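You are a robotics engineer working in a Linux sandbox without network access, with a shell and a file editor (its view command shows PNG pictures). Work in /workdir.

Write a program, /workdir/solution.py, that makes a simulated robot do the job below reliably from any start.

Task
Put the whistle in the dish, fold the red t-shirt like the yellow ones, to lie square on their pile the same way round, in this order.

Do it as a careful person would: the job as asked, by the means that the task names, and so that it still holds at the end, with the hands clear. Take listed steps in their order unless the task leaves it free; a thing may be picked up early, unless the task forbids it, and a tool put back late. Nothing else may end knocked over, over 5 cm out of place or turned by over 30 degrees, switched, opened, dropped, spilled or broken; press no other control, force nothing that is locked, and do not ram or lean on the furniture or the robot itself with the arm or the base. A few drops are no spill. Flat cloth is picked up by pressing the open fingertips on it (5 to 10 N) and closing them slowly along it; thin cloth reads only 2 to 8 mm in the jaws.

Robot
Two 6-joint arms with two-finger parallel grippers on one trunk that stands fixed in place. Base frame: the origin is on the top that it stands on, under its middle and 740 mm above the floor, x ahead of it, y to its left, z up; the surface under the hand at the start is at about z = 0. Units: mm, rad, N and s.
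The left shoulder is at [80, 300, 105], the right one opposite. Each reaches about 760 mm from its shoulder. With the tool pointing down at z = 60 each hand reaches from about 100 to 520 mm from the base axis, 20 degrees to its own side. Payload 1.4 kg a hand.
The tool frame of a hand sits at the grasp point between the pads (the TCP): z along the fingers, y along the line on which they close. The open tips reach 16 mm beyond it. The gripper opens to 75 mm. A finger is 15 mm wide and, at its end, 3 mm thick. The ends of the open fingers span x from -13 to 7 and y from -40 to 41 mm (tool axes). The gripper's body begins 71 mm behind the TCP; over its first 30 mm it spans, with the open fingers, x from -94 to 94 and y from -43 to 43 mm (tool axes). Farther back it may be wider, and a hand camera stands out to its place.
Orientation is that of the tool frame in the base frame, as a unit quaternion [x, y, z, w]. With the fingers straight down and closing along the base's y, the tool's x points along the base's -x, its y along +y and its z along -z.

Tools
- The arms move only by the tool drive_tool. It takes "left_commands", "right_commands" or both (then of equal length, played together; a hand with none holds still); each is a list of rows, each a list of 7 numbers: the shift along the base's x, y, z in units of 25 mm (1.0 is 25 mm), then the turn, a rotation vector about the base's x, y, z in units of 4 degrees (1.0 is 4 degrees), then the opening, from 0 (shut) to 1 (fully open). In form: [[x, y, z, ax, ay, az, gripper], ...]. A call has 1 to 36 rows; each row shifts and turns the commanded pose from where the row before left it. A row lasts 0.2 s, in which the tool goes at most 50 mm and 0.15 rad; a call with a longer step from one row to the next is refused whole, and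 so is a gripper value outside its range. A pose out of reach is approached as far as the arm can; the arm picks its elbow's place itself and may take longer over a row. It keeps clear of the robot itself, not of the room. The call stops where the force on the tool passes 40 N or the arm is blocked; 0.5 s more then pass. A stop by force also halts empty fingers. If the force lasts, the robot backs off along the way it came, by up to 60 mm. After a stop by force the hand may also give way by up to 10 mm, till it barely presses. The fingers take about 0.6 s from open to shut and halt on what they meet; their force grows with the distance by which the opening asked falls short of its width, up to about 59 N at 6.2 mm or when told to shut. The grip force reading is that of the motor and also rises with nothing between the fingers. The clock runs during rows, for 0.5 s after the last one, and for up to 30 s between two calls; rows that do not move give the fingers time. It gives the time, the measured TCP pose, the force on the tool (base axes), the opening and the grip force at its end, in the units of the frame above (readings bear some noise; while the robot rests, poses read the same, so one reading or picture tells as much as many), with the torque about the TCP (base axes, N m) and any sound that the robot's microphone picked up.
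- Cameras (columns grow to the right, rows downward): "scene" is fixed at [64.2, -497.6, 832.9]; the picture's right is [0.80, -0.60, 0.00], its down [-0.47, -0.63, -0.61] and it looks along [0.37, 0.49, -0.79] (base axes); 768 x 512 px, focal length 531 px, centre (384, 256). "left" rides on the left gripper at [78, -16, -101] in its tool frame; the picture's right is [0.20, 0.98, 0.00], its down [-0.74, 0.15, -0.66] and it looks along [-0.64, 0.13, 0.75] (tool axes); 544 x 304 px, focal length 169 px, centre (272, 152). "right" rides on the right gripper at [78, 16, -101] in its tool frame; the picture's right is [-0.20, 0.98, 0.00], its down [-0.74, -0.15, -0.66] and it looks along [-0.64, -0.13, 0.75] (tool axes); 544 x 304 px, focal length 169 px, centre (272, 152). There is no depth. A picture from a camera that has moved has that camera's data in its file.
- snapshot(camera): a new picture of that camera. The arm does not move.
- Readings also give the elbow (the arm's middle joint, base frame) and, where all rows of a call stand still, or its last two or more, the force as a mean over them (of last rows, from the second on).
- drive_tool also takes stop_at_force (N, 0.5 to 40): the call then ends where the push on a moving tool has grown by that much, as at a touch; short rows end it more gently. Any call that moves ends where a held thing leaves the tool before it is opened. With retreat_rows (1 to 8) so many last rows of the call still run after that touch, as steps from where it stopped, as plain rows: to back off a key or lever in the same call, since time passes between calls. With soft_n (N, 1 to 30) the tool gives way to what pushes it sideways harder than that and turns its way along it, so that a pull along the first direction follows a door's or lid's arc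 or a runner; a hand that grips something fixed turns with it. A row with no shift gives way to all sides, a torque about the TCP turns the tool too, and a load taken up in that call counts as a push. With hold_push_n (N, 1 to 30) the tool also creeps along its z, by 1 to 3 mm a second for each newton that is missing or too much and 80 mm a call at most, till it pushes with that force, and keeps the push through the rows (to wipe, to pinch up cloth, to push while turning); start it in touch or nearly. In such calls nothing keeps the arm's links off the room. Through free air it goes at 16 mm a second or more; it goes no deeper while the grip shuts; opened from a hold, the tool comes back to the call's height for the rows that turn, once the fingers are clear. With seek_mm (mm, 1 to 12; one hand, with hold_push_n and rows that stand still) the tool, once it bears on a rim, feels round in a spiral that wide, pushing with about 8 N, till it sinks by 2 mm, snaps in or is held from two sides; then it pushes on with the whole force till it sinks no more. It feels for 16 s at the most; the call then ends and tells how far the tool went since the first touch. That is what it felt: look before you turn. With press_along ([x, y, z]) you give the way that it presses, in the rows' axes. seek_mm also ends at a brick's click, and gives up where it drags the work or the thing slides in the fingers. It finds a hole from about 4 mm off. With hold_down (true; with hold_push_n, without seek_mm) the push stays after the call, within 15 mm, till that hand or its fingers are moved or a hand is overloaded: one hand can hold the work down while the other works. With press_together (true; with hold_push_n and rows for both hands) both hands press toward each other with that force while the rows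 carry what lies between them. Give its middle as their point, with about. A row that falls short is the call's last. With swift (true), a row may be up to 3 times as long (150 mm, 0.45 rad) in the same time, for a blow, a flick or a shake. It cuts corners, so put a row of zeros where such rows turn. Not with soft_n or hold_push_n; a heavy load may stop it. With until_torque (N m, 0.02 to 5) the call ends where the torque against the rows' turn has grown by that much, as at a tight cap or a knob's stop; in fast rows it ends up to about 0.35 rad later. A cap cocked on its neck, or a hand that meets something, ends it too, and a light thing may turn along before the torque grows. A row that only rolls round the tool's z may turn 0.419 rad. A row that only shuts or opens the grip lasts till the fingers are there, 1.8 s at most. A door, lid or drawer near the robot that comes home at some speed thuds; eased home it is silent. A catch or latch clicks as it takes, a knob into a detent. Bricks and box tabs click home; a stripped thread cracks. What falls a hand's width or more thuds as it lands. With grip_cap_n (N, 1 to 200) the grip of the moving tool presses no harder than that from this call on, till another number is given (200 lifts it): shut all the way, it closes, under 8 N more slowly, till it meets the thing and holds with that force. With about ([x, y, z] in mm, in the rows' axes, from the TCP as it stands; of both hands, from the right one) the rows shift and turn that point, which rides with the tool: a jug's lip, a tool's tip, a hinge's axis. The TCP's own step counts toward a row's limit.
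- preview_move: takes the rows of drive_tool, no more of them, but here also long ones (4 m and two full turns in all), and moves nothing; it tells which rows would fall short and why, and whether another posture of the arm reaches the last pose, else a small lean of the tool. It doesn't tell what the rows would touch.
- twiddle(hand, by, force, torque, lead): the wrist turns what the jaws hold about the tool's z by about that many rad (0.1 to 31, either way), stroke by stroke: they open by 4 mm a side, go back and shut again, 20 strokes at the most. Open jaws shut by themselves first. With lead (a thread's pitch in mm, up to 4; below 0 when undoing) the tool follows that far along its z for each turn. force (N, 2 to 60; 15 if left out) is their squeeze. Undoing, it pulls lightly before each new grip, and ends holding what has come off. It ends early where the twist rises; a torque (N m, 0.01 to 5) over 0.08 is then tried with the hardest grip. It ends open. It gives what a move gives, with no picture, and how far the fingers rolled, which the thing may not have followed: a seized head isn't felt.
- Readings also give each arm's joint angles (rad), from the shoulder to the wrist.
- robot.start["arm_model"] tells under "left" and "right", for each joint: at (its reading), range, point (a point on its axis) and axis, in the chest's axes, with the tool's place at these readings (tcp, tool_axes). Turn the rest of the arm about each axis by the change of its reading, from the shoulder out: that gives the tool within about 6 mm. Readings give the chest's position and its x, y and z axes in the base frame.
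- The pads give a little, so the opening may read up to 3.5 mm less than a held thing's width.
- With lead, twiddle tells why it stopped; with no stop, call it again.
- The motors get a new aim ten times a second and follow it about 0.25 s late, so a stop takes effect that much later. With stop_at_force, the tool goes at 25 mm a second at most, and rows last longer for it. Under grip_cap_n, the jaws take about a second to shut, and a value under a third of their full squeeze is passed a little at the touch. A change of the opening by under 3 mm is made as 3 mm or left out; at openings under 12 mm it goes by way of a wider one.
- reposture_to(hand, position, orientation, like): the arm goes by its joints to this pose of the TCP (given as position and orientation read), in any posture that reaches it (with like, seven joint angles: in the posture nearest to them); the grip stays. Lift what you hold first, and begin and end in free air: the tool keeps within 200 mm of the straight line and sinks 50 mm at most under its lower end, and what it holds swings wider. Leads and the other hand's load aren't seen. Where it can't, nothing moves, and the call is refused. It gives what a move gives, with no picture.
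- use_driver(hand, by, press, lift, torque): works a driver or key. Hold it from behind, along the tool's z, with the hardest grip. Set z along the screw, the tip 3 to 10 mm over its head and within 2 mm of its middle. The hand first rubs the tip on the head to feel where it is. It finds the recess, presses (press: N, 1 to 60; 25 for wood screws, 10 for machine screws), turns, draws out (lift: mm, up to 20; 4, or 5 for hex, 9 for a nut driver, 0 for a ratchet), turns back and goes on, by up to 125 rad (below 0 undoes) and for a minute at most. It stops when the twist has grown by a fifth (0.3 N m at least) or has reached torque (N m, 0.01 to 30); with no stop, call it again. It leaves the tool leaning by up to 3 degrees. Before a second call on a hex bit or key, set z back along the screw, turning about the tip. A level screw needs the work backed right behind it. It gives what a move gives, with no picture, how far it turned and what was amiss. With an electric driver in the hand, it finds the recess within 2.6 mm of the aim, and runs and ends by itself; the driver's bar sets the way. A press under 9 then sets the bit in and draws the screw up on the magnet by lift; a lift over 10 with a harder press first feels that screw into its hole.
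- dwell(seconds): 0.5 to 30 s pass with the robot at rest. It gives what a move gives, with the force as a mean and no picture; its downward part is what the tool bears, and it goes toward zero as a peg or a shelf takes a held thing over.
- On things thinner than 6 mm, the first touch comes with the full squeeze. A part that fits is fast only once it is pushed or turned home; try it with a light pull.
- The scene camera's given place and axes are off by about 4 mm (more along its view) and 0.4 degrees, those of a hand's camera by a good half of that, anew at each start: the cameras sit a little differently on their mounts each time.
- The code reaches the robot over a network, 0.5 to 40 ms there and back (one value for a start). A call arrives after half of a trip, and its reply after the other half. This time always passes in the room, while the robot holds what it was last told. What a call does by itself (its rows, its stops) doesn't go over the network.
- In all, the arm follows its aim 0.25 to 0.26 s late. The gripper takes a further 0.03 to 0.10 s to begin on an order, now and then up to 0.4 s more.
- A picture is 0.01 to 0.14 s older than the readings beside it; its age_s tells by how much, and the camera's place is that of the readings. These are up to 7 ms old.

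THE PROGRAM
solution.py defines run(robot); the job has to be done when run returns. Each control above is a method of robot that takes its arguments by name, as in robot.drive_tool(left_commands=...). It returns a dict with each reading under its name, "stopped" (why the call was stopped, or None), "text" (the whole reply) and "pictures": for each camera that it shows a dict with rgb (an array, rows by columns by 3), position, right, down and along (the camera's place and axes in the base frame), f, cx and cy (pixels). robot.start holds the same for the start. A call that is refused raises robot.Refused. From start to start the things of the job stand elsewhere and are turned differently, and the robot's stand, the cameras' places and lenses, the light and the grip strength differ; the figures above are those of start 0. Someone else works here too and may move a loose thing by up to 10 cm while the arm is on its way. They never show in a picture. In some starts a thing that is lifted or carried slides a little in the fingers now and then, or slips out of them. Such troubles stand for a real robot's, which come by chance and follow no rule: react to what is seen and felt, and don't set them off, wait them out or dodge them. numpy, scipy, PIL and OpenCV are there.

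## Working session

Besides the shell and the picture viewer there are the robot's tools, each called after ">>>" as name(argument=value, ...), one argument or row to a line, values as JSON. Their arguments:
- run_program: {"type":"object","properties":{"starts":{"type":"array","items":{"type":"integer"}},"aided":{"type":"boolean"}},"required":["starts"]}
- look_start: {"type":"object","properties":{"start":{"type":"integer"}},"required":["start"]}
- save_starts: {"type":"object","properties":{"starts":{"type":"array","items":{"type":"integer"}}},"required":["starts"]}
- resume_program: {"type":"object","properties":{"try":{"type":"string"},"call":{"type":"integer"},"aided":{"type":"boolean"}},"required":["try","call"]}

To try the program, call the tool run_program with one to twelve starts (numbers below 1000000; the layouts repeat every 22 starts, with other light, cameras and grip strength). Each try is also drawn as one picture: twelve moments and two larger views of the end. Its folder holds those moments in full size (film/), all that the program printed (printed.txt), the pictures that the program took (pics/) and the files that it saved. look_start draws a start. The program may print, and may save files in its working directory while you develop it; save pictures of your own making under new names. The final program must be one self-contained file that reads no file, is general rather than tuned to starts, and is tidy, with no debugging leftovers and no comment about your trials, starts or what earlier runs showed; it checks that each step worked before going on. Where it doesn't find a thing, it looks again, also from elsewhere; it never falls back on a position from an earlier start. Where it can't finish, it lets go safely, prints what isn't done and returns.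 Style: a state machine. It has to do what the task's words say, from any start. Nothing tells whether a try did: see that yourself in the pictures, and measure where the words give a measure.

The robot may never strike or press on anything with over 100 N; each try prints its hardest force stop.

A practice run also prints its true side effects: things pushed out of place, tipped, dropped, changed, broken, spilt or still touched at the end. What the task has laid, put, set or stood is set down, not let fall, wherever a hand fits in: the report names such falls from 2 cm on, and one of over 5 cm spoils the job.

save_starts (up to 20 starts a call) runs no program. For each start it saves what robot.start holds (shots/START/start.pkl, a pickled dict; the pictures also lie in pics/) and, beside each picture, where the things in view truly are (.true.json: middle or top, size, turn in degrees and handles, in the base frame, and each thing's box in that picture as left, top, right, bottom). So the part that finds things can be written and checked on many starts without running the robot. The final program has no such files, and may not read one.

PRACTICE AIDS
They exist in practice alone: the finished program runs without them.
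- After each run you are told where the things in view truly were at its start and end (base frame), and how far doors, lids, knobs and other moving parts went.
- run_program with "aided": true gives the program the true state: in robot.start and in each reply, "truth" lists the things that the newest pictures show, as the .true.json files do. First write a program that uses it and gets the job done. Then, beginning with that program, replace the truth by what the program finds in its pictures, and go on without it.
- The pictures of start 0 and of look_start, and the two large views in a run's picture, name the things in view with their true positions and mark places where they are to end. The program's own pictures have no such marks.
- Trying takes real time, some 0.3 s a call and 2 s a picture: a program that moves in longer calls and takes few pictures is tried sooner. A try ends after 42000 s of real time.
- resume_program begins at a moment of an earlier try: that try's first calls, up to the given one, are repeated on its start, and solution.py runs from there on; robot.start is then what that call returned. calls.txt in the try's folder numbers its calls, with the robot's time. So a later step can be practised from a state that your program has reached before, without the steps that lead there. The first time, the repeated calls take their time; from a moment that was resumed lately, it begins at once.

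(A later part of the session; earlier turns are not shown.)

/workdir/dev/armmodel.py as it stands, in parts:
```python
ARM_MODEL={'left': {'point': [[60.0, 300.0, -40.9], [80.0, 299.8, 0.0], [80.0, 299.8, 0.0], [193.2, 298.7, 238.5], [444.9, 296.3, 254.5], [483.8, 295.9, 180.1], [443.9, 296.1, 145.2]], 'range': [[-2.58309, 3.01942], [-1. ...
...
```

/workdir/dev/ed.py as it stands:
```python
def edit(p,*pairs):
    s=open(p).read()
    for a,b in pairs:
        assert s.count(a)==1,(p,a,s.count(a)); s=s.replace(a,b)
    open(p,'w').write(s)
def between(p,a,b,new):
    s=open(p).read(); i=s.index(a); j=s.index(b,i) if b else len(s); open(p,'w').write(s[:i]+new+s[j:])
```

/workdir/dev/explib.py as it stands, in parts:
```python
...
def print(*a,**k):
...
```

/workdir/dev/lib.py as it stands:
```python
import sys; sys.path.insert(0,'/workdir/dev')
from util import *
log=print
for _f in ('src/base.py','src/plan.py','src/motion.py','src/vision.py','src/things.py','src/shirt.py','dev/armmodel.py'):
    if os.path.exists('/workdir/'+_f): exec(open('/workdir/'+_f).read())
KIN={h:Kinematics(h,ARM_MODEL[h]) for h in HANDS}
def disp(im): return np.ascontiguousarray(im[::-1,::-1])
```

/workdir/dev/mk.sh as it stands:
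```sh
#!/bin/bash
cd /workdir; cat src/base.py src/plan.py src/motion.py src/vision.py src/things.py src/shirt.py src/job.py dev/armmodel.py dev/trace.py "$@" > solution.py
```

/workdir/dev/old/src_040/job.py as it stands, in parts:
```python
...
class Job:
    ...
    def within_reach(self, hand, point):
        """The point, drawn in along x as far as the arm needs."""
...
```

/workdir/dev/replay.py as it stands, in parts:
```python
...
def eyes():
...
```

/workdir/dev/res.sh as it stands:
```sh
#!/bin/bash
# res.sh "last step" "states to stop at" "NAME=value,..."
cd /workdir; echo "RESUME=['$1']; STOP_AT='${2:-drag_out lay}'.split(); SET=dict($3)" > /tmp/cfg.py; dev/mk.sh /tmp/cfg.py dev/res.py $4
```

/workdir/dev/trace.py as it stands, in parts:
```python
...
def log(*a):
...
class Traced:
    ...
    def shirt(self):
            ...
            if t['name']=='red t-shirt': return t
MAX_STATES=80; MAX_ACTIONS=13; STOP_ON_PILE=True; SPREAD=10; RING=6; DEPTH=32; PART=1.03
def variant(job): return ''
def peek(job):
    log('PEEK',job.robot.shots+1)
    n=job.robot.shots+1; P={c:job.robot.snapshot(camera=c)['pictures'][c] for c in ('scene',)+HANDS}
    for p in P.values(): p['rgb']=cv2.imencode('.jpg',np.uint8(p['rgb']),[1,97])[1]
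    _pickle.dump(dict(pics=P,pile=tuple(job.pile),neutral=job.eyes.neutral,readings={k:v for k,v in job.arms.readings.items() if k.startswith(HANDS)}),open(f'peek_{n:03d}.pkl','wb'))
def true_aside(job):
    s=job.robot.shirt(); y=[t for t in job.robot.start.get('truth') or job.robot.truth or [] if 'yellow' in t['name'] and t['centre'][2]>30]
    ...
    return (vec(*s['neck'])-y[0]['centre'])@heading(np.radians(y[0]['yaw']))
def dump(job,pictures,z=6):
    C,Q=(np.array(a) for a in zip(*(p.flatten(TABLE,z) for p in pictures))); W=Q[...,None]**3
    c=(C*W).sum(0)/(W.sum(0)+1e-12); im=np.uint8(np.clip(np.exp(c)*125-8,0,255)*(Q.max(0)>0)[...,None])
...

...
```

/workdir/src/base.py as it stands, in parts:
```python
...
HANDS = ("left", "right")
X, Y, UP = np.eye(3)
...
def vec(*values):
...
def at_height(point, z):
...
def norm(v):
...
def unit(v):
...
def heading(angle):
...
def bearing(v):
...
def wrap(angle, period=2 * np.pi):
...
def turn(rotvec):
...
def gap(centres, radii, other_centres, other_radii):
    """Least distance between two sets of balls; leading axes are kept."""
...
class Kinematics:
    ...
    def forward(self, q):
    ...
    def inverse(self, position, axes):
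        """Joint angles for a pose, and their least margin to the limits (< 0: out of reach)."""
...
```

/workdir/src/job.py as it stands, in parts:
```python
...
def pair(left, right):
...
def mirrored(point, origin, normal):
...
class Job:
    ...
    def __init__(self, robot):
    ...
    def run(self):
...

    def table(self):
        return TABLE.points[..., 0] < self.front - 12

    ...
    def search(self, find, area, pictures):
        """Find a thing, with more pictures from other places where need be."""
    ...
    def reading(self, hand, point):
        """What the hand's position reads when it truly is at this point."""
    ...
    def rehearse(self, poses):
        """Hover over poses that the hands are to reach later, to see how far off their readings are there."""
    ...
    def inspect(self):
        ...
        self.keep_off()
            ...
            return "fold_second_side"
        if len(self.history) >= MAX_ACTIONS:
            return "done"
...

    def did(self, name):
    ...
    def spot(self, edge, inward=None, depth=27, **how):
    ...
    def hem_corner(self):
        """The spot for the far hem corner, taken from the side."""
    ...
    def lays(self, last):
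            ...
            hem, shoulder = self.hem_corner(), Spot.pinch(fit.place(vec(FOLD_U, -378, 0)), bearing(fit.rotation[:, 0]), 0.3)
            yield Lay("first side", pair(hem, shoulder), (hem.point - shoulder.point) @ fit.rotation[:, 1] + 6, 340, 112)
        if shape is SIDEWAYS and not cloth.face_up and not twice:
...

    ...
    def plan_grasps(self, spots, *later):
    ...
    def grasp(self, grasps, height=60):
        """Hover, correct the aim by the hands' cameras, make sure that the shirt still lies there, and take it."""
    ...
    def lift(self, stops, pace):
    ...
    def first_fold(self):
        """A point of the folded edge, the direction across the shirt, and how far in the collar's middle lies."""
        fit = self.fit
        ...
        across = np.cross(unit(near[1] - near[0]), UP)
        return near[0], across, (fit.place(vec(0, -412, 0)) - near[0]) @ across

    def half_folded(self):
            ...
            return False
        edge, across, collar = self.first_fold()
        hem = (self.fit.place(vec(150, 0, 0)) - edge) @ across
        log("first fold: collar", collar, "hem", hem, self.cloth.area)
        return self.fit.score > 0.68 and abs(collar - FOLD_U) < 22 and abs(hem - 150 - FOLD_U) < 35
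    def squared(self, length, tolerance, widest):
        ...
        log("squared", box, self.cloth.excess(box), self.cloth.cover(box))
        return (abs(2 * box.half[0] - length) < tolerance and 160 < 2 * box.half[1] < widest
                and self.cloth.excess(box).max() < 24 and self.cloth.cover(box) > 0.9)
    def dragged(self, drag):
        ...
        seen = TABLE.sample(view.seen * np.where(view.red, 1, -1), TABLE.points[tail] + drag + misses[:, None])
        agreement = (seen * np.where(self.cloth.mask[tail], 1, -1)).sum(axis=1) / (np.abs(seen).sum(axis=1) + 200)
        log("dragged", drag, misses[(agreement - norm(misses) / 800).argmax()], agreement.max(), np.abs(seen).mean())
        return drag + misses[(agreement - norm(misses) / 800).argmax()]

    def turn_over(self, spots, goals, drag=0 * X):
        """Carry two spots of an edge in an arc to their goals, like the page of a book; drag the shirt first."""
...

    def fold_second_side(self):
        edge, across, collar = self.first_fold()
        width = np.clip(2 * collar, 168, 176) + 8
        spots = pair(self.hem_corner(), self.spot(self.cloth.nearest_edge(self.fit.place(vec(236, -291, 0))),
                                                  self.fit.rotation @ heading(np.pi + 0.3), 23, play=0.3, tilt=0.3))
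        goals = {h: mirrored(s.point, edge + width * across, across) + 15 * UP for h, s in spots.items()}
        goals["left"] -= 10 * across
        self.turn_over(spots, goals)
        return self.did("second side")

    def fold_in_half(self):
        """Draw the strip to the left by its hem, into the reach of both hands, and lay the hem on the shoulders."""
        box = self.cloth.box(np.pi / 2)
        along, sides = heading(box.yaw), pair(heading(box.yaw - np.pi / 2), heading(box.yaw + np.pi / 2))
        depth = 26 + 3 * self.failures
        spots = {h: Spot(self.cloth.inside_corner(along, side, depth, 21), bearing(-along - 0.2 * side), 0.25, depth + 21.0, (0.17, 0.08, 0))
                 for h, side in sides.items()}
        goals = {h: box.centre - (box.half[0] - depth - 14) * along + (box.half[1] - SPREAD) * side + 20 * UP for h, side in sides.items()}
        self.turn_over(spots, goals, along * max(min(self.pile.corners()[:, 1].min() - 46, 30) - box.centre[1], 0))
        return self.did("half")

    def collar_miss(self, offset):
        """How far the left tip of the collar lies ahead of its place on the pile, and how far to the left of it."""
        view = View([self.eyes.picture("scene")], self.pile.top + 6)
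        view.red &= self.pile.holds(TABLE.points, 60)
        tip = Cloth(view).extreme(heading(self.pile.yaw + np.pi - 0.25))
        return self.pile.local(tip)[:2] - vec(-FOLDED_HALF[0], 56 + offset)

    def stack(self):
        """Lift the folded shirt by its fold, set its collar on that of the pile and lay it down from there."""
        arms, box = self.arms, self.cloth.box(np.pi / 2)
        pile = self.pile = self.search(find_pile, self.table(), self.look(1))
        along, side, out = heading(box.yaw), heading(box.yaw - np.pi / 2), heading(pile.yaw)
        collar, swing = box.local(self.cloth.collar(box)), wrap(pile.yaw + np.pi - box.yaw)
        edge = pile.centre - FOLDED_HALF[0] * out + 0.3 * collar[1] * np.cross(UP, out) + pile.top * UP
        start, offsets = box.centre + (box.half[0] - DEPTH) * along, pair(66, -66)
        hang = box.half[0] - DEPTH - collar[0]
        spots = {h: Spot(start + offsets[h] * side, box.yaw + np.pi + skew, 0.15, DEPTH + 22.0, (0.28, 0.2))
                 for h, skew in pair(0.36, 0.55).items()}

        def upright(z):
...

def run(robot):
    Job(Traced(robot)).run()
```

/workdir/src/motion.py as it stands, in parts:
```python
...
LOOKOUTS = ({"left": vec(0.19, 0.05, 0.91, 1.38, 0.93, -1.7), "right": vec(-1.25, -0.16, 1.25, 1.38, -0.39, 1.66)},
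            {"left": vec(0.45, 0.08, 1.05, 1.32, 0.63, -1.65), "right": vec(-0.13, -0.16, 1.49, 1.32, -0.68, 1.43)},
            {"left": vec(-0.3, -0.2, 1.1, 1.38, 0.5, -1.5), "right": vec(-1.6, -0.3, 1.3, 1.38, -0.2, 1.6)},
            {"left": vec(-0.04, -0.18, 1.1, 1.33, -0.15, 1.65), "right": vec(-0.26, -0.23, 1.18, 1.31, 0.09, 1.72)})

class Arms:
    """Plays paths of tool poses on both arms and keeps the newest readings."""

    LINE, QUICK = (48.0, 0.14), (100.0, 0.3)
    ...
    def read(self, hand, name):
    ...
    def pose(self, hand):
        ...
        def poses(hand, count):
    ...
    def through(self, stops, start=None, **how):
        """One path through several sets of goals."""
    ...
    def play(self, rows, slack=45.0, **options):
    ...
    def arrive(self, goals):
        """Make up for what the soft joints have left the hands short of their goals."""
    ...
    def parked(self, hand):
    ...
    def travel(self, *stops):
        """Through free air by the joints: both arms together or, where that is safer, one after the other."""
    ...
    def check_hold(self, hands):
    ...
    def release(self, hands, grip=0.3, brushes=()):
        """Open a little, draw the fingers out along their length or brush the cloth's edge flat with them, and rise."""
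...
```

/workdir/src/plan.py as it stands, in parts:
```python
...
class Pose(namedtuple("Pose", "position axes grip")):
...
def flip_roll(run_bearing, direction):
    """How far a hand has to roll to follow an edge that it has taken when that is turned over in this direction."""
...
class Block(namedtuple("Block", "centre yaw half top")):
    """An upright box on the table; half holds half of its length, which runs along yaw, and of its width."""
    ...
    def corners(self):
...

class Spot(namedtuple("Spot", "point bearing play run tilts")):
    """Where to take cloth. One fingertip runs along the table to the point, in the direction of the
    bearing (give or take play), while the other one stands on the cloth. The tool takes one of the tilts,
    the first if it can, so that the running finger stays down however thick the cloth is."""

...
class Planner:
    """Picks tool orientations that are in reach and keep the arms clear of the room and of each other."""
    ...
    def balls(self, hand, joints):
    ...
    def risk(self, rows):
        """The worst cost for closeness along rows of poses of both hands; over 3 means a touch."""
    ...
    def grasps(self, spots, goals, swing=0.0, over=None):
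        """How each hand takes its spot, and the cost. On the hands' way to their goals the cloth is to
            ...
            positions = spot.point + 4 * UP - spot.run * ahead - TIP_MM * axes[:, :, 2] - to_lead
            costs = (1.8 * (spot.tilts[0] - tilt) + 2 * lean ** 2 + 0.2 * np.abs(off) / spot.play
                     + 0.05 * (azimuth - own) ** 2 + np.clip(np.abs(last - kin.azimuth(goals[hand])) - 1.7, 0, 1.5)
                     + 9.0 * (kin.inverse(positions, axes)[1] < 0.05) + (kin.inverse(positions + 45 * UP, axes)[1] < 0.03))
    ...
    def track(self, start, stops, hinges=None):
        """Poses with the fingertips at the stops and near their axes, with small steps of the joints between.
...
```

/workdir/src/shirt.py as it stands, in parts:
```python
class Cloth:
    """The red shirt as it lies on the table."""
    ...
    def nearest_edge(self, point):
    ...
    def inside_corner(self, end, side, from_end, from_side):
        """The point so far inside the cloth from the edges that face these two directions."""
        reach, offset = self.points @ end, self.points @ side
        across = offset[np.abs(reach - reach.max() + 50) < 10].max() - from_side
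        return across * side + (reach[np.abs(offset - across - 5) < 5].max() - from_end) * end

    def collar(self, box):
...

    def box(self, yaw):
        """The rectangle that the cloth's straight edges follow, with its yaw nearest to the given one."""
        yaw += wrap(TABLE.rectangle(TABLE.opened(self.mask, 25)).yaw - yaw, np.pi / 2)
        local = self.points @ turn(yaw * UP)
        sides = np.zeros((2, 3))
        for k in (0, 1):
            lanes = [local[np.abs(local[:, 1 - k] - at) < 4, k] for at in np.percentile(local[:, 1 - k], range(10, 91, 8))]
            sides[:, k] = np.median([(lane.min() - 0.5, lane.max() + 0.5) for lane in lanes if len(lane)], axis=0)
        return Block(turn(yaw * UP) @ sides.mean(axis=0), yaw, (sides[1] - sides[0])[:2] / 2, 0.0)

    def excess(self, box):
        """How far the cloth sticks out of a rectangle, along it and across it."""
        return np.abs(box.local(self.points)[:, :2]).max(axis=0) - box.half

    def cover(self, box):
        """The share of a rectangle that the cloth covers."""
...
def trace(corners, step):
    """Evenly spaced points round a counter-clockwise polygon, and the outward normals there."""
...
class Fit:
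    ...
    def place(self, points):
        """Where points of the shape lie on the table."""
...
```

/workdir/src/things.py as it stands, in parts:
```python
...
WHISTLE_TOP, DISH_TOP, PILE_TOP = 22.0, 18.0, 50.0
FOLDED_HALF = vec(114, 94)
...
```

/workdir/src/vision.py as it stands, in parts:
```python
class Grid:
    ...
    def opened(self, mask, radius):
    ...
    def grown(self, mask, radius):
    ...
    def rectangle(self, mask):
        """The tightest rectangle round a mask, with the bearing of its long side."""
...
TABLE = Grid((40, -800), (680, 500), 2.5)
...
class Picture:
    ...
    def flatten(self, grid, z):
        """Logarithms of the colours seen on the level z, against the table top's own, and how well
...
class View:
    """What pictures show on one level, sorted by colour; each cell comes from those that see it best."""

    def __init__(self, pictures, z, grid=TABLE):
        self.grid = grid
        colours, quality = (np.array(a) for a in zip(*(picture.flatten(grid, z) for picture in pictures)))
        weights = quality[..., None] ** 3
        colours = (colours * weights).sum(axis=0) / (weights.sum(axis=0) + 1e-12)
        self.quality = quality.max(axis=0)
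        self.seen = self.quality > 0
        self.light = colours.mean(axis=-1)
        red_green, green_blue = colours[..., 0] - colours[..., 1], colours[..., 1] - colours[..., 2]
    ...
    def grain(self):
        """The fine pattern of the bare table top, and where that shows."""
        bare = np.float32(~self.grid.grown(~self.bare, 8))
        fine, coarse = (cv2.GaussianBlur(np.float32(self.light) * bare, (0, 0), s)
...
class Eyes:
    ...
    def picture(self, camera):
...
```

```bash
cd /workdir && PYTHONPATH=dev python3 - <<'E'
from ed import *
edit('src/plan.py',
('''class Spot(namedtuple("Spot", "point bearing play run tilts")):''','''class Spot(namedtuple("Spot", "point bearing play run tilts lean", defaults=(0 * X,))):'''),
('''    the first if it can, so that the running finger stays down however thick the cloth is."""''',
'''    the first if it can, so that the running finger stays down however thick the cloth is. Across the run,
    the fingers should point along lean, by as many radians as it is long."""'''),
('''(1.8 * (spot.tilts[0] - tilt) + 2 * lean ** 2 + 0.2 * np.abs(off) / spot.play
                     + 0.05''','''(1.8 * (spot.tilts[0] - tilt) + 2 * (lean - heading(azimuth) @ spot.lean) ** 2
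                     + 0.2 * np.abs(off) / spot.play + 0.05'''))
E
cat > /tmp/q.py <<'E'
exec(open('/workdir/dev/lib.py').read())
P=Planner(ARM_MODEL)
def show(g,c): return ' '.join(f"{h[0]} z{g[h].pose.axes[:,2].round(2)} x{g[h].pose.axes[:,0].round(1)} b{wrap(g[h].bearing+np.pi/2+.08):.2f}" for h in g)+f' cost {c:.2f} gap %.0f'%gap(*sum([[P.balls(h,KIN[h].inverse(g[h].pose.position+g[h].follow,g[h].pose.axes)[0]),P.RADII] for h in HANDS],[]))
yaw=np.pi/2-.08; along,side=heading(yaw),heading(yaw-np.pi/2)
for py,fy in ((260,25),(110,-35)):
  P.blocks=[Block(vec(290,py,0),0,vec(120,100),55)]
  print('pile',py)
  for half,sk,lean in ((60,(0,0),0),(60,(0,0),.3),(62,(0,.1),.3),(62,(.15,.2),.3),(56,(.3,.4),.2),(66,(0,.1),.3)):
    sp={h:Spot(vec(250,fy,0)+s*half*side+32*heading(yaw+np.pi+k),yaw+np.pi+k,.08,54.,(.28,.2),-s*lean*side) for h,s,k in zip(HANDS,(1,-1),sk)}
    print(' stack',half,sk,lean,show(*P.grasps(sp,{h:vec(390,py+s*60,70) for h,s in zip(HANDS,(1,-1))},np.pi-yaw,-along)))
  for half,sk,lean in ((53,.1,0),(53,.1,.25),(58,.1,.25),(48,.1,.25)):
    sp={h:Spot(vec(250,fy-65,0)+s*half*side,bearing(-along-s*sk*side),.25,47.,(.17,.08,0),-s*lean*side) for h,s in zip(HANDS,(1,-1))}
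    print(' half',half,sk,lean,show(*P.grasps(sp,{h:vec(240+s*half,fy-160,20) for h,s in zip(HANDS,(1,-1))},0,-along)))
E
python3 /tmp/q.py
```

```text
pile 260
 stack 60 (0, 0) 0 l z[-0.41 -0.25 -0.88] x[-0.9  0.1  0.4] b0.08 r z[ 0.23 -0.31 -0.92] x[-1.   0.1 -0.3] b-0.08 cost 3.00 gap 13
 stack 60 (0, 0) 0.3 l z[-0.41 -0.25 -0.88] x[-0.9  0.1  0.4] b0.08 r z[ 0.23 -0.31 -0.92] x[-1.   0.1 -0.3] b-0.08 cost 2.52 gap 13
 stack 62 (0, 0.1) 0.3 l z[-0.41 -0.24 -0.88] x[-0.9  0.1  0.4] b0.05 r z[ 0.14 -0.19 -0.97] x[-1.  -0.  -0.1] b0.10 cost 2.65 gap 11
 stack 62 (0.15, 0.2) 0.3 l z[-0.39 -0.28 -0.88] x[-0.9  0.   0.4] b0.15 r z[ 0.17 -0.26 -0.95] x[-1.  -0.2 -0.1] b0.20 cost 2.07 gap 14
 stack 56 (0.3, 0.4) 0.2 l z[-0.47 -0.34 -0.82] x[-0.9 -0.   0.5] b0.30 r z[ 0.32 -0.09 -0.94] x[-0.9 -0.4 -0.3] b0.40 cost 1.89 gap 24
 stack 66 (0, 0.1) 0.3 l z[-0.41 -0.25 -0.88] x[-0.9  0.1  0.4] b0.08 r z[ 0.14 -0.19 -0.97] x[-1.  -0.  -0.1] b0.10 cost 2.57 gap 13
 half 53 0.1 0 l z[ 0.06 -0.21 -0.98] x[-0.9  0.4 -0.1] b-0.35 r z[ 0.28 -0.02 -0.96] x[ 1.  -0.1  0.3] b0.02 cost 3.12 gap 16
 half 53 0.1 0.25 l z[-0.14 -0.01 -0.99] x[-1.  -0.1  0.1] b0.15 r z[ 0.18 -0.12 -0.98] x[-0.9 -0.3 -0.1] b0.35 cost 3.13 gap 10
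 half 58 0.1 0.25 l z[ 0.  0. -1.] x[-1.  -0.1 -0. ] b0.15 r z[ 0.31 -0.08 -0.95] x[0.9 0.3 0.3] b0.35 cost 2.80 gap 18
 half 48 0.1 0.25 l z[-0.39 -0.18 -0.9 ] x[-0.9  0.   0.4] b0.15 r z[ 0.38 -0.16 -0.91] x[-0.9  0.2 -0.4] b-0.15 cost 3.02 gap 11
pile 110
 stack 60 (0, 0) 0 l z[-0.28 -0.18 -0.94] x[-1.   0.1  0.3] b0.05 r z[ 0.14 -0.27 -0.95] x[-1.  -0.  -0.1] b0.08 cost 4.16 gap -0
 stack 60 (0, 0) 0.3 l z[-0.41 -0.25 -0.88] x[-0.9  0.1  0.4] b0.08 r z[ 0.26 -0.21 -0.94] x[-1.   0.  -0.3] b0.00 cost 3.78 gap 19
 stack 62 (0, 0.1) 0.3 l z[-0.29 -0.18 -0.94] x[-1.   0.1  0.3] b0.03 r z[ 0.14 -0.27 -0.95] x[-1.  -0.1 -0.1] b0.10 cost 3.73 gap 0
 stack 62 (0.15, 0.2) 0.3 l z[-0.39 -0.28 -0.88] x[-0.9  0.   0.4] b0.15 r z[ 0.17 -0.17 -0.97] x[-1.  -0.2 -0.1] b0.23 cost 2.28 gap 16
 stack 56 (0.3, 0.4) 0.2 l z[-0.38 -0.24 -0.9 ] x[-0.9 -0.   0.4] b0.22 r z[ 0.68  0.02 -0.74] x[-0.7 -0.4 -0.6] b0.43 cost 1.71 gap 44
 stack 66 (0, 0.1) 0.3 l z[-0.3  -0.24 -0.92] x[-1.   0.2  0.3] b0.00 r z[ 0.14 -0.27 -0.95] x[-1.  -0.1 -0.1] b0.10 cost 3.38 gap 2
 half 53 0.1 0 l z[-0.26 -0.18 -0.95] x[-1.  -0.   0.3] b0.15 r z[ 0.65 -0.06 -0.76] x[-0.8 -0.2 -0.6] b0.18 cost 3.03 gap 18
 half 53 0.1 0.25 l z[-0.26 -0.18 -0.95] x[-1.  -0.   0.3] b0.15 r z[ 0.64  0.01 -0.77] x[-0.8 -0.  -0.6] b0.10 cost 2.27 gap 23
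 half 58 0.1 0.25 l z[-0.15 -0.15 -0.98] x[-1.   0.1  0.1] b-0.02 r z[ 0.64  0.07 -0.77] x[-0.8 -0.1 -0.6] b0.18 cost 2.92 gap 13
 half 48 0.1 0.25 l z[-0.26 -0.18 -0.95] x[-1.  -0.   0.3] b0.15 r z[ 0.64  0.01 -0.77] x[-0.8 -0.  -0.6] b0.10 cost 2.84 gap 15
```

```bash
cd /workdir && sed -i 's/vec(250,fy,0)+s\*half\*side+32/vec(XC,fy,0)+s*half*side+32/; s/^for py,fy in .*/for py,fy,XC in ((260,25,280),(260,25,295),(110,-35,280),(110,-35,295)):/' /tmp/q.py && python3 /tmp/q.py | grep -v half
```

```text
pile 260
 stack 60 (0, 0) 0 l z[-0.3  -0.24 -0.92] x[-1.   0.2  0.3] b0.00 r z[ 0.61 -0.25 -0.75] x[-0.8 -0.  -0.6] b-0.08 cost 1.89 gap 35
 stack 60 (0, 0) 0.3 l z[-0.3  -0.24 -0.92] x[-1.   0.2  0.3] b0.00 r z[ 0.61 -0.25 -0.75] x[-0.8 -0.  -0.6] b-0.08 cost 1.08 gap 35
 stack 62 (0, 0.1) 0.3 l z[-0.3  -0.23 -0.92] x[-0.9  0.2  0.3] b-0.03 r z[ 0.65 -0.2  -0.74] x[-0.8 -0.2 -0.6] b0.10 cost 1.31 gap 35
 stack 62 (0.15, 0.2) 0.3 l z[-0.38 -0.29 -0.88] x[-0.9  0.   0.4] b0.18 r z[ 0.55 -0.1  -0.83] x[-0.8 -0.2 -0.5] b0.20 cost 0.47 gap 39
 stack 56 (0.3, 0.4) 0.2 l z[-0.34 -0.34 -0.88] x[-0.9 -0.1  0.4] b0.30 r z[ 0.68  0.   -0.74] x[-0.7 -0.4 -0.6] b0.40 cost 0.71 gap 40
 stack 66 (0, 0.1) 0.3 l z[-0.3  -0.24 -0.92] x[-1.   0.2  0.3] b0.00 r z[ 0.52 -0.19 -0.83] x[-0.9 -0.1 -0.5] b0.05 cost 1.42 gap 29
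pile 260
 stack 60 (0, 0) 0 l z[-0.3  -0.24 -0.92] x[-1.   0.2  0.3] b0.00 r z[ 0.64 -0.17 -0.75] x[-0.8 -0.1 -0.6] b0.05 cost 1.51 gap 35
 stack 60 (0, 0) 0.3 l z[-0.3  -0.24 -0.92] x[-1.   0.2  0.3] b0.00 r z[ 0.64 -0.17 -0.75] x[-0.8 -0.1 -0.6] b0.05 cost 0.70 gap 35
 stack 62 (0, 0.1) 0.3 l z[-0.29 -0.25 -0.92] x[-1.   0.1  0.3] b0.03 r z[ 0.65 -0.14 -0.75] x[-0.8 -0.1 -0.6] b0.10 cost 0.64 gap 35
 stack 62 (0.15, 0.2) 0.3 l z[-0.26 -0.21 -0.94] x[-1.  -0.   0.3] b0.15 r z[ 0.66 -0.13 -0.74] x[-0.7 -0.3 -0.6] b0.20 cost 0.57 gap 35
 stack 56 (0.3, 0.4) 0.2 l z[-0.34 -0.34 -0.88] x[-0.9 -0.1  0.4] b0.30 r z[ 0.68  0.   -0.74] x[-0.7 -0.4 -0.6] b0.40 cost 0.71 gap 40
 stack 66 (0, 0.1) 0.3 l z[-0.29 -0.25 -0.92] x[-1.   0.1  0.3] b0.03 r z[ 0.66 -0.16 -0.74] x[-0.8 -0.2 -0.6] b0.15 cost 0.60 gap 36
pile 110
 stack 60 (0, 0) 0 l z[-0.28 -0.26 -0.92] x[-1.   0.1  0.3] b0.05 r z[ 0.61 -0.25 -0.75] x[-0.8 -0.  -0.6] b-0.08 cost 2.37 gap 33
 stack 60 (0, 0) 0.3 l z[-0.28 -0.26 -0.92] x[-1.   0.1  0.3] b0.05 r z[ 0.61 -0.25 -0.75] x[-0.8 -0.  -0.6] b-0.08 cost 1.56 gap 33
 stack 62 (0, 0.1) 0.3 l z[-0.28 -0.27 -0.92] x[-1.   0.1  0.3] b0.08 r z[ 0.65 -0.2  -0.74] x[-0.8 -0.2 -0.6] b0.10 cost 1.86 gap 32
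 stack 62 (0.15, 0.2) 0.3 l z[-0.26 -0.28 -0.92] x[-1.   0.   0.3] b0.15 r z[ 0.67 -0.08 -0.74] x[-0.7 -0.3 -0.6] b0.28 cost 1.06 gap 34
 stack 56 (0.3, 0.4) 0.2 l z[-0.35 -0.33 -0.88] x[-0.9 -0.1  0.4] b0.27 r z[ 0.68  0.   -0.74] x[-0.7 -0.4 -0.6] b0.40 cost 1.24 gap 41
 stack 66 (0, 0.1) 0.3 l z[-0.28 -0.27 -0.92] x[-1.   0.1  0.3] b0.08 r z[ 0.63 -0.25 -0.74] x[-0.8 -0.1 -0.6] b0.02 cost 1.94 gap 39
pile 110
 stack 60 (0, 0) 0 l z[-0.18 -0.25 -0.95] x[-1.   0.2  0.1] b-0.08 r z[ 0.63 -0.2  -0.75] x[-0.8 -0.1 -0.6] b0.00 cost 3.33 gap 18
 stack 60 (0, 0) 0.3 l z[-0.18 -0.25 -0.95] x[-1.   0.2  0.1] b-0.08 r z[ 0.63 -0.2  -0.75] x[-0.8 -0.1 -0.6] b0.00 cost 2.69 gap 18
 stack 62 (0, 0.1) 0.3 l z[-0.18 -0.25 -0.95] x[-1.   0.2  0.1] b-0.08 r z[ 0.65 -0.14 -0.75] x[-0.8 -0.1 -0.6] b0.10 cost 2.62 gap 18
 stack 62 (0.15, 0.2) 0.3 l z[-0.25 -0.29 -0.92] x[-1.  -0.   0.3] b0.18 r z[ 0.66 -0.13 -0.74] x[-0.7 -0.3 -0.6] b0.20 cost 0.74 gap 33
 stack 56 (0.3, 0.4) 0.2 l z[-0.33 -0.34 -0.88] x[-0.9 -0.1  0.4] b0.33 r z[ 0.68  0.   -0.74] x[-0.7 -0.4 -0.6] b0.40 cost 1.43 gap 40
 stack 66 (0, 0.1) 0.3 l z[-0.17 -0.25 -0.95] x[-1.   0.2  0.1] b-0.05 r z[ 0.65 -0.14 -0.75] x[-0.8 -0.1 -0.6] b0.10 cost 1.99 gap 24
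```

```bash
cd /workdir && cat > /tmp/q2.py <<'E'
exec(open('/tmp/q.py').read().split('for py')[0])
for py,fy in ((260,25),(110,-25)):
  P.blocks=[Block(vec(290,py,0),0,vec(120,100),55)]
  print('pile',py)
  for half in (48,54):
   for sk in ((-.6,-.6),(-.4,-.4),(-.5,0),(-.5,.5),(0,.6),(.4,.4),(.3,.6),(.6,.6)):
    sp={h:Spot(vec(258,fy-65,0)+s*half*side,bearing(-along)+k,.05,47.,(.17,.08,0),-s*.15*side) for h,s,k in zip(HANDS,(1,-1),sk)}
    print(' half',half,sk,show(*P.grasps(sp,{h:vec(270+s*half,fy-150,20) for h,s in zip(HANDS,(1,-1))},0,-along)))
E
python3 /tmp/q2.py
```

```text
pile 260
 half 48 (-0.6, -0.6) l z[-0.11 -0.13 -0.99] x[-0.7  0.7 -0. ] b-0.65 r z[ 0.06 -0.15 -0.99] x[ 0.8 -0.6  0.1] b-0.60 cost 3.09 gap 19
 half 48 (-0.4, -0.4) l z[-0.09 -0.15 -0.99] x[-0.9  0.5 -0. ] b-0.45 r z[ 0.12 -0.06 -0.99] x[-0.9  0.5 -0.1] b-0.40 cost 4.22 gap -4
 half 48 (-0.5, 0) l z[ 0.01 -0.22 -0.98] x[-0.8  0.6 -0.1] b-0.55 r z[ 0.4  -0.11 -0.91] x[ 0.9 -0.   0.4] b-0.00 cost 2.54 gap 22
 half 48 (-0.5, 0.5) l z[-0.21 -0.06 -0.98] x[-0.8  0.6  0.1] b-0.50 r z[ 0.61  0.21 -0.76] x[-0.7 -0.4 -0.6] b0.50 cost 3.61 gap 15
 half 48 (0, 0.6) l z[-0.29 -0.14 -0.95] x[-1.   0.1  0.3] b-0.00 r z[ 0.62  0.21 -0.76] x[-0.6 -0.5 -0.6] b0.60 cost 3.06 gap 10
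 half 48 (0.4, 0.4) l z[-0.26 -0.09 -0.96] x[-0.9 -0.3  0.3] b0.40 r z[ 0.19 -0.11 -0.98] x[-0.9 -0.4 -0.1] b0.45 cost 1.64 gap 24
 half 48 (0.3, 0.6) l z[-0.38 -0.16 -0.91] x[-0.9 -0.2  0.4] b0.30 r z[ 0.62  0.21 -0.76] x[-0.6 -0.5 -0.6] b0.60 cost 1.28 gap 33
 half 48 (0.6, 0.6) l z[-0.24 -0.14 -0.96] x[-0.8 -0.5  0.3] b0.60 r z[ 0.32  0.   -0.95] x[-0.8 -0.5 -0.3] b0.62 cost 0.64 gap 35
 half 54 (-0.6, -0.6) l z[-0.11 -0.13 -0.99] x[-0.8  0.6 -0. ] b-0.62 r z[ 0.06 -0.15 -0.99] x[ 0.8 -0.6  0.1] b-0.60 cost 2.34 gap 26
 half 54 (-0.4, -0.4) l z[ 0.04 -0.21 -0.98] x[-0.9  0.5 -0.1] b-0.45 r z[ 0.17 -0.27 -0.95] x[ 0.9 -0.4  0.3] b-0.40 cost 3.63 gap 11
 half 54 (-0.5, 0) l z[ 0.01 -0.22 -0.98] x[-0.8  0.6 -0.1] b-0.55 r z[ 0.27 -0.02 -0.96] x[ 1.  -0.1  0.3] b-0.00 cost 2.02 gap 28
 half 54 (-0.5, 0.5) l z[-0.1  -0.14 -0.99] x[-0.8  0.6 -0. ] b-0.55 r z[ 0.63  0.18 -0.76] x[-0.6 -0.4 -0.6] b0.55 cost 2.87 gap 16
 half 54 (0, 0.6) l z[-0.29 -0.14 -0.95] x[-1.   0.1  0.3] b-0.00 r z[ 0.62  0.21 -0.76] x[-0.6 -0.5 -0.6] b0.60 cost 2.09 gap 20
 half 54 (0.4, 0.4) l z[-0.26 -0.09 -0.96] x[-0.9 -0.3  0.3] b0.42 r z[ 0.19 -0.11 -0.98] x[-0.9 -0.3 -0.1] b0.42 cost 1.37 gap 26
 half 54 (0.3, 0.6) l z[-0.36 -0.24 -0.9 ] x[-0.9 -0.1  0.4] b0.30 r z[ 0.62  0.21 -0.76] x[-0.6 -0.5 -0.6] b0.60 cost 0.89 gap 40
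 half 54 (0.6, 0.6) l z[-0.12 -0.07 -0.99] x[-0.9 -0.5  0.1] b0.60 r z[ 0.32 -0.   -0.95] x[-0.8 -0.5 -0.3] b0.60 cost 0.48 gap 37
pile 110
 half 48 (-0.6, -0.6) l z[-0.01 -0.22 -0.98] x[-0.8  0.6 -0.1] b-0.65 r z[ 0.32 -0.26 -0.91] x[-0.7  0.6 -0.4] b-0.60 cost 3.84 gap 3
 half 48 (-0.4, -0.4) l z[-0.09 -0.15 -0.99] x[-0.9  0.5 -0. ] b-0.45 r z[ 0.12 -0.06 -0.99] x[-0.9  0.5 -0.1] b-0.40 cost 4.21 gap -4
 half 48 (-0.5, 0) l z[ 0.13 -0.29 -0.95] x[-0.8  0.5 -0.3] b-0.55 r z[ 0.39 -0.19 -0.9 ] x[ 0.9 -0.   0.4] b-0.00 cost 3.19 gap 18
 half 48 (-0.5, 0.5) l z[-0.09 -0.14 -0.99] x[-0.8  0.5 -0. ] b-0.48 r z[ 0.64  0.14 -0.76] x[-0.7 -0.4 -0.6] b0.50 cost 3.94 gap 0
 half 48 (0, 0.6) l z[-0.01 -0.17 -0.99] x[-1.   0.1 -0. ] b-0.00 r z[ 0.09 -0.14 -0.99] x[-0.8 -0.5 -0. ] b0.65 cost 4.16 gap -7
 half 48 (0.4, 0.4) l z[-0.36 -0.2  -0.91] x[-0.9 -0.3  0.4] b0.42 r z[ 0.65  0.08 -0.76] x[-0.7 -0.3 -0.6] b0.40 cost 1.16 gap 35
 half 48 (0.3, 0.6) l z[-0.36 -0.24 -0.9 ] x[-0.9 -0.1  0.4] b0.30 r z[ 0.62  0.21 -0.76] x[-0.6 -0.5 -0.6] b0.60 cost 1.48 gap 29
 half 48 (0.6, 0.6) l z[-0.24 -0.14 -0.96] x[-0.8 -0.5  0.3] b0.60 r z[ 0.32  0.   -0.95] x[-0.8 -0.5 -0.3] b0.62 cost 0.92 gap 35
 half 54 (-0.6, -0.6) l z[-0.01 -0.22 -0.98] x[-0.8  0.6 -0.1] b-0.65 r z[ 0.21 -0.17 -0.96] x[-0.7  0.6 -0.3] b-0.60 cost 3.09 gap 10
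 half 54 (-0.4, -0.4) l z[-0.08 -0.15 -0.99] x[-0.9  0.5 -0. ] b-0.40 r z[ 0. -0. -1.] x[-0.9  0.5 -0. ] b-0.40 cost 4.02 gap -4
 half 54 (-0.5, 0) l z[ 0.01 -0.22 -0.98] x[-0.8  0.6 -0.1] b-0.55 r z[ 0.27 -0.1  -0.96] x[ 1.  -0.1  0.3] b-0.00 cost 2.96 gap 18
 half 54 (-0.5, 0.5) l z[-0.1  -0.14 -0.99] x[-0.8  0.6 -0. ] b-0.55 r z[ 0.64  0.14 -0.76] x[-0.7 -0.4 -0.6] b0.50 cost 3.73 gap 15
 half 54 (0, 0.6) l z[-0.14 -0.16 -0.98] x[-1.   0.1  0.1] b0.05 r z[ 0.08 -0.15 -0.99] x[-0.9 -0.5 -0. ] b0.60 cost 3.92 gap -5
 half 54 (0.4, 0.4) l z[-0.34 -0.27 -0.9 ] x[-0.9 -0.2  0.4] b0.40 r z[ 0.65  0.08 -0.76] x[-0.7 -0.3 -0.6] b0.40 cost 0.89 gap 40
 half 54 (0.3, 0.6) l z[-0.36 -0.25 -0.9 ] x[-0.9 -0.1  0.4] b0.32 r z[ 0.62  0.21 -0.76] x[-0.6 -0.5 -0.6] b0.60 cost 0.97 gap 40
 half 54 (0.6, 0.6) l z[-0.12 -0.07 -0.99] x[-0.9 -0.5  0.1] b0.60 r z[ 0.32 -0.   -0.95] x[-0.8 -0.5 -0.3] b0.60 cost 0.48 gap 37
```

```bash
cd /workdir && cat > /tmp/q3.py <<'E'
exec(open('/workdir/dev/lib.py').read())
CAM={'left':(vec(78,-16,-100.3),vec(.203,.979,0),vec(-.643,.133,.754)),'right':(vec(77.7,14.8,-100.5),vec(-.203,.979,0),vec(-.643,-.133,.754))}
for k,L in enumerate(LOOKOUTS):
    for h in HANDS:
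        p,R=KIN[h].forward(L[h]); o,r,a=CAM[h]; print(k,h,'tcp',p.round(),'cam',(p+R@o).round(),'along',(R@a).round(2),'right',(R@r).round(2))
E
python3 /tmp/q3.py; ls runs/054_start177/pics | tail -8; cat runs/054_start177/pics/$(ls runs/054_start177/pics | grep json | tail -1); cat dev/util.py; grep -h "LOOK.*stack" runs/054*/log.txt
```

```text
0 left tcp [388. 201. 466.] cam [314. 223. 568.] along [ 0.57 -0.13 -0.81] right [-0.79 -0.35 -0.5 ]
0 right tcp [ 254. -554.  369.] cam [ 266. -488.  478.] along [-0.14 -0.5  -0.85] right [ 0.   -0.86  0.51]
1 left tcp [439. 335. 389.] cam [383. 305. 500.] along [ 0.41  0.27 -0.87] right [-0.66 -0.57 -0.49]
1 right tcp [ 355. -199.  324.] cam [ 298. -193.  439.] along [ 0.43 -0.09 -0.9 ] right [ 0.88 -0.17  0.44]
2 left tcp [284. 107. 431.] cam [193. 113. 521.] along [ 0.71 -0.   -0.7 ] right [-0.7   0.09 -0.71]
2 right tcp [ 128. -576.  376.] cam [ 186. -512.  470.] along [-0.49 -0.47 -0.73] right [-0.25 -0.73  0.64]
3 left tcp [376. 356. 418.] cam [286. 422. 480.] along [ 0.69 -0.56 -0.47] right [0.61 0.1  0.78]
3 right tcp [ 373. -354.  404.] cam [ 341. -259.  483.] along [ 0.2  -0.76 -0.62] right [ 0.46 -0.48  0.74]
210_right.json
210_right.png
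212_scene.json
212_scene.png
213_left.json
213_left.png
214_right.json
214_right.png
{"position": [347.9, -261.5, 473.0], "right": [0.4794, -0.4912, 0.7272], "down": [-0.858, -0.4364, 0.2707], "along": [0.1843, -0.7537, -0.6307], "f": 169.1, "cx": 272.0, "cy": 152.0, "age_s": 0.029}import pickle, json, numpy as np, cv2, sys, glob, os
sys.path.insert(0,'/workdir/dev')
from montage import montage
def load_pic(path):
    c=json.load(open(path[:-4]+'.json'))
    c={k:(np.array(v) if isinstance(v,list) else v) for k,v in c.items()}
    c['rgb']=cv2.imread(path)[:,:,::-1].copy()
    return c
def project(c,P):
    d=np.asarray(P,float)-c['position']
    z=d@c['along']
    return np.stack([c['cx']+c['f']*(d@c['right'])/z, c['cy']+c['f']*(d@c['down'])/z],-1), z
def top(c,z=0,x0=-100,x1=700,y0=-900,y1=550,res=2.0,grid=True):
    xs=np.arange(x1,x0,-res); ys=np.arange(y1,y0,-res)
    X,Y=np.meshgrid(xs,ys,indexing='ij')
    uv,d=project(c,np.stack([X,Y,np.full_like(X,z)],-1))
    uv[d<=1]=-10
    im=cv2.remap(c['rgb'][:,:,::-1],(uv[...,0]-.5).astype('f4'),(uv[...,1]-.5).astype('f4'),cv2.INTER_CUBIC)
    im=np.ascontiguousarray(im)
    if grid:
        for x in range(int(np.ceil(x0/100))*100,int(x1),100):
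            for y in range(int(np.ceil(y0/100))*100,int(y1),100):
                p=(int((y1-y)/res),int((x1-x)/res)); cv2.drawMarker(im,p,(0,255,0),cv2.MARKER_CROSS,5,1)
            cv2.putText(im,str(x),(0,int((x1-x)/res)),0,0.35,(0,255,255),1)
        for y in range(int(np.ceil(y0/100))*100,int(y1),100):
            cv2.putText(im,str(y),(int((y1-y)/res)-10,10),0,0.35,(0,255,255),1)
    return im
LOOK 8 call 190 [stack] hem right -0.02 area 45662 print 6362 hidden 0.00 trust [1,1,1,1,1,1]
LOOK 12 call 290 [stack] hem right -0.14 area 42981 print 6250 hidden 0.00 trust [1,1,1,1,1,1]
LOOK 12 call 285 [stack] hem left -0.03 area 49856 print 6825 hidden 0.00 trust [1,1,1,1,1,1]
LOOK 15 call 294 [stack] hem right 0.16 area 48162 print 5531 hidden 0.00 trust [1,1,1,1,1,1]
LOOK 13 call 262 [stack] hem left -0.27 area 42488 print 4919 hidden 0.00 trust [1,1,1,1,1,1]
LOOK 17 call 327 [stack] hem right -0.03 area 46762 print 6319 hidden 0.00 trust [1,1,1,1,1,1]
LOOK 12 call 262 [stack] hem right -0.38 area 42125 print 7138 hidden 0.00 trust [1,1,1,1,1,1]
LOOK 11 call 229 [stack] hem right -0.02 area 43269 print 6806 hidden 0.00 trust [1,1,1,1,1,1]
LOOK 11 call 243 [stack] hem left -0.03 area 40550 print 7600 hidden 0.00 trust [1,1,1,1,1,1]
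```

```bash
cd /workdir && PYTHONPATH=dev python3 - <<'E'
from ed import *
between('src/shirt.py','    def box(self, yaw):','    def excess(','''    def box(self, yaw):
        """The rectangle that the cloth's straight edges follow, with its yaw nearest to the given one."""
        def edges(k):
            local = self.points @ turn(yaw * UP)
            places = np.percentile(local[:, 1 - k], range(10, 91, 8), method="nearest")
            lanes = [local[np.abs(local[:, 1 - k] - at) < 4, k] for at in places]
            return places, np.array([(lane.min() - 0.5, lane.max() + 0.5) for lane in lanes])

        yaw += wrap(TABLE.rectangle(TABLE.opened(self.mask, 25)).yaw - yaw, np.pi / 2)
        places, sides = edges(1)
        yaw += np.clip(np.polyfit(places, sides.mean(axis=1), 1)[0], -0.2, 0.2)
        low, high = np.transpose([np.median(edges(k)[1], axis=0) for k in (0, 1)])
        return Block(turn(yaw * UP) @ at_height(low + high, 0) / 2, yaw, (high - low) / 2, 0.0)

''')
edit('src/shirt.py',('''        reach, offset = self.points @ end, self.points @ side
        across = offset[np.abs(reach - reach.max() + 50) < 10].max() - from_side
        return across * side + (reach[np.abs(offset - across - 5) < 5].max() - from_end) * end
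''','''        reach = self.points @ end
        across = (self.points @ side)[np.abs(reach - reach.max() + 45) < 10].max() - from_side
        return self.rim(across * side, end) - from_end * end

    def rim(self, point, way):
        """Where a line through the point leaves the cloth for good."""
        aside = norm(np.cross(self.points - point, way))
        return point + way * ((self.points[aside < aside.min() + 6] - point) @ way).max()
'''))
edit('src/vision.py',('''    def __init__(self, pictures, z, grid=TABLE):
        self.grid = grid
        colours, quality = (np.array(a) for a in zip(*(picture.flatten(grid, z) for picture in pictures)))
        weights = quality[..., None] ** 3
        colours = (colours * weights).sum(axis=0) / (weights.sum(axis=0) + 1e-12)
        self.quality = quality.max(axis=0)
        self.seen = self.quality > 0
''','''    def __init__(self, pictures, z, choosy=3):
        colours, quality = (np.array(a) for a in zip(*(picture.flatten(TABLE, z) for picture in pictures)))
        weights = (quality / (quality.max(axis=0) + 1e-9))[..., None] ** choosy
        colours = (colours * weights).sum(axis=0) / (weights.sum(axis=0) + 1e-9)
        self.seen = quality.max(axis=0) > 0
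'''),('~self.grid.grown(~self.bare, 8)','~TABLE.grown(~self.bare, 8)'))
edit('src/motion.py',('''

class Arms:''','''LEFT_CAMERA = vec(78, -16, -101)


class Arms:'''))
edit('src/job.py',
('+ 6, 340, 112)','+ 6, 340, 122)'),
('''    def table(self):''','''    def look_at_pile(self):
        """Pictures from straight over two opposite corners of the pile, where its height does not shift its edges."""
        arms, pictures = self.arms, []
        for lookout, corner in zip(LOOKOUTS[1:3], self.pile.corners()[::2]):
            axes = arms.kin["left"].forward(lookout["left"])[1]
            goal = pair(Pose(at_height(corner, 460) - axes @ LEFT_CAMERA, axes, 0.3), arms.parked("right"))
            arms.travel(*self.plan.track(goal, [goal]))
            pictures.append(self.eyes.picture("left"))
        return pictures

    def table(self):'''),
('''        return near[0], across, (fit.place(vec(0, -412, 0)) - near[0]) @ across
''','''        return near[0], across, *((fit.place(np.array([(0, -412, 0), (150, 0, 0)])) - near[0]) @ across)
'''),
('''and how far in the collar's middle lies."""''','''and how far in the collar's middle and the hem's corner lie."""'''),
('''        edge, across, collar = self.first_fold()
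        hem = (self.fit.place(vec(150, 0, 0)) - edge) @ across
''','''        collar, hem = self.first_fold()[2:]
'''),
('and 160 < 2 * box.half[1] < widest','and 152 < 2 * box.half[1] < widest'),
('''(np.abs(seen).sum(axis=1) + 200)
        log("dragged", drag, misses[(agreement - norm(misses) / 800).argmax()], agreement.max(), np.abs(seen).mean())
        return drag + misses[(agreement - norm(misses) / 800).argmax()]
''','''(np.abs(seen).sum(axis=1) + 200)
        log("dragged", drag, misses[(agreement - norm(misses) / 800).argmax()], agreement.max(), np.abs(seen).mean())
        return drag + misses[(agreement - norm(misses) / 800).argmax()] * (np.abs(seen).mean() > 0.25)
'''))
between('src/job.py','    def fold_second_side(self):','def run(robot)','''    def fold_second_side(self):
        """Turn the far side over, a little farther at the hem than at the sleeve, which keeps it shut later on."""
        edge, across, collar, hem = self.first_fold()
        spots = pair(self.hem_corner(), self.spot(self.cloth.nearest_edge(self.fit.place(vec(236, -291, 0))),
                                                  self.fit.rotation @ heading(np.pi + 0.3), 23, play=0.3, tilt=0.3))
        widths = pair(np.clip(hem - 76, 150, 162), np.clip(2 * collar + 4, 174, 180))
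        left, right = (s.point + (widths[h] - (s.point - edge) @ across) * across for h, s in spots.items())
        self.turn_over(spots, {h: mirrored(s.point, left, np.cross(unit(left - right), UP)) + 15 * UP for h, s in spots.items()})
        return self.did("second side")

    def fold_in_half(self):
        """Draw the strip by its hem to where both hands have room, and lay the hem on the shoulders."""
        box = self.cloth.box(np.pi / 2)
        along, sides = heading(box.yaw), pair(heading(box.yaw - np.pi / 2), heading(box.yaw + np.pi / 2))
        depth = 26 + 3 * self.failures
        spots = {h: Spot(self.cloth.inside_corner(along, side, depth, 22), box.yaw + np.pi + 0.1, 0.25, depth + 21.0, (0.17, 0.08, 0))
                 for h, side in sides.items()}
        half = norm(spots["left"].point - spots["right"].point) / 2 + SPREAD
        goals = {h: box.centre - (box.half[0] - depth - 28) * along + half * side + 20 * UP for h, side in sides.items()}
        distance = max(min(self.pile.corners()[:, 1].min() - 52, 24) - box.centre[1], 0)
        ahead = np.clip(290 - box.centre[0] - distance * along[0], 0, 0.14 * distance)
        self.turn_over(spots, goals, distance * along + ahead * X)
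        return self.did("half")

    def stack(self):
        """Lift the folded shirt by its fold, set its collar on that of the pile and lay it down from there."""
        arms, box = self.arms, self.cloth.box(np.pi / 2)
        pile = self.pile = self.search(find_pile, self.table(), keep(self, self.look_at_pile()))
        along, side, out = heading(box.yaw), heading(box.yaw - np.pi / 2), heading(pile.yaw)
        spots = {h: Spot(self.cloth.rim(box.centre + sign * HALF * side, along) + DEPTH * heading(box.yaw + np.pi + SKEW),
                         box.yaw + np.pi + SKEW, 0.15, DEPTH + 22.0, (0.28, 0.2), -0.25 * sign * side)
                 for h, sign in pair(1, -1).items()}
        start = (spots["left"].point + spots["right"].point) / 2
        offsets = {h: PART * (s.point - start) for h, s in spots.items()}
        collar, swing = box.local(self.cloth.collar(box)), wrap(pile.yaw + np.pi - box.yaw)
        edge = pile.centre - FOLDED_HALF[0] * out + 0.3 * collar[1] * np.cross(UP, out) + pile.top * UP
        hang = box.local(start)[0] - collar[0]

        def frame(swung, flipped):
            return turn(swing * swung * UP) @ turn(np.pi * flipped * side)

        def upright(z):
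            """The place at this height over the pile that is nearest to its rear edge and within the left hand's reach."""
            tip = self.reading("left", edge + frame(1, 0.5) @ offsets["left"] + z * UP)
            return edge + z * UP + out * ((self.plan.within_reach("left", tip - 8 * out, RING) - tip) @ out - 4)

        top, over, touch = start - 0.6 * hang * along + (hang + 90) * UP, upright(hang + 55), upright(hang - 12)
        end = edge + (113 + hang / 2) * out + 20 * UP
        carry = [(start + (top - start) * vec(s * s, s * s, s), 0, s / 2) for s in (0.2, 0.45, 0.7, 1)]
        carry += [(top + (over - top) * s, min(1.25 * s, 1), 0.5) for s in (0.2, 0.4, 0.6, 0.8, 1)]
        down = [(touch + (end - touch) * vec(s, s, s ** 1.25), 1, 0.5 + s / 2) for s in np.linspace(0, 1, 7)]

        def stop(grasps, centre, swung, flipped):
            ridges = {h: heading(g.bearing + np.pi / 2) for h, g in grasps.items()}
            return (self.stop({h: centre + frame(swung, flipped) @ offset for h, offset in offsets.items()},
                              {h: g.azimuth + swing * swung + flip_roll(g.bearing, -along) * flipped for h, g in grasps.items()},
                              dict.fromkeys(HANDS, 1.4 * np.cross(UP, out) * max(flipped - 0.5, 0)), RING),
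                    {h: (ridges[h] @ g.pose.axes, frame(swung, flipped) @ ridges[h]) for h, g in grasps.items()})

        def route(grasps):
            return self.plan.track({h: g.pose for h, g in grasps.items()}, *zip(*(stop(grasps, *p) for p in carry + down)))

        later = ({h: end + frame(1, 1) @ offset for h, offset in offsets.items()}, swing, -along)
        self.rehearse(route(self.plan_grasps(spots, *later)[0])[-1])
        grasps, cost = self.plan_grasps(spots, *later)
        self.grasp(grasps)
        stops = route(grasps)
        log("stack", [s.point.round() for s in spots.values()], hang, pile, end, cost, self.plan.risk(stops))
        poses([{h: g.pose for h, g in grasps.items()}] + stops)
        log("off hinge", [[round(np.degrees(np.arccos(np.clip(st[h].axes @ hs[h][0] @ hs[h][1], -1, 1)))) for h in HANDS] for st, (w, hs) in zip(stops, (stop(grasps, *p) for p in carry + down))])
        peek(self)
        self.lift(stops[:len(carry)], (35, 0.2))
        arms.arrive(stops[len(carry) - 1])
        peek(self)
        arms.play(arms.through(stops[len(carry):], pace=(28, 0.2), by_joints=True), slack=80)
        arms.check_hold(HANDS)
        arms.arrive(stops[-1])
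        peek(self)
        arms.release(HANDS, brushes=dict.fromkeys(HANDS, out))
        self.did("stack")
        return "check_pile"

    def check_pile(self):
        pictures = keep(self, self.look_at_pile())
        cloth = self.cloth = Cloth(View(pictures, PILE_TOP + 10, 40))
        box = cloth.box(self.pile.yaw)
        misses = np.abs(self.pile.local(box.corners())[:, :2]) - FOLDED_HALF
        log("ON PILE", box, self.pile, misses.round(), cloth.excess(box), cloth.cover(box), cloth.face_up)
        dump(self, pictures, PILE_TOP + 10, 40)
        self.shirt_done = (cloth.face_up and np.abs(misses).max() < 22 and cloth.excess(box).max() < 16
                           and cloth.cover(box) > 0.92)
        return "find_whistle" if self.shirt_done else "inspect"


''')
edit('src/job.py',('if len(self.history) >= MAX_ACTIONS:','if len(self.history) >= MAX_ACTIONS or late(self):'))
between('dev/trace.py','def true_aside','def dump','''def late(job): return _time.time()-job.robot.w0>LATE
def keep(job,pictures):
    job.kept=getattr(job,'kept',0)+1
    _pickle.dump(dict(pics=[{**vars(p),'rgb':np.uint8(p.rgb)} for p in pictures],truth=job.robot.truth,pile=tuple(job.pile),history=list(job.history)),open(f'over_{job.kept:02d}.pkl','wb'))
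    return pictures
''')
edit('dev/trace.py',('def dump(job,pictures,z=6):','def dump(job,pictures,z=6,choosy=3):'),('W=Q[...,None]**3','W=(Q/(Q.max(0)+1e-9))[...,None]**choosy'),
('STOP_ON_PILE=True; SPREAD=10;','LATE=2500; HALF=56; SKEW=0.17; SPREAD=3;'),
("def variant(job): return ''","""def variant(job):
    global HALF
    HALF=(52,60)[int(job.robot.start['left_position'][0]*10)%2]
    return f'VARIANT HALF={HALF}'"""))
E
dev/res.sh "second side" "" "" && PILES="292,282 282,235 285,185 255,109" STEP=9 dev/m3.sh
```

```text
PILE 292,282
Not done: the red t-shirt does not lie neatly folded on the pile.
PILE 282,235
Not done: the red t-shirt does not lie neatly folded on the pile.
PILE 285,185
Not done: the red t-shirt does not lie neatly folded on the pile.
PILE 255,109
Not done: the red t-shirt does not lie neatly folded on the pile.
```

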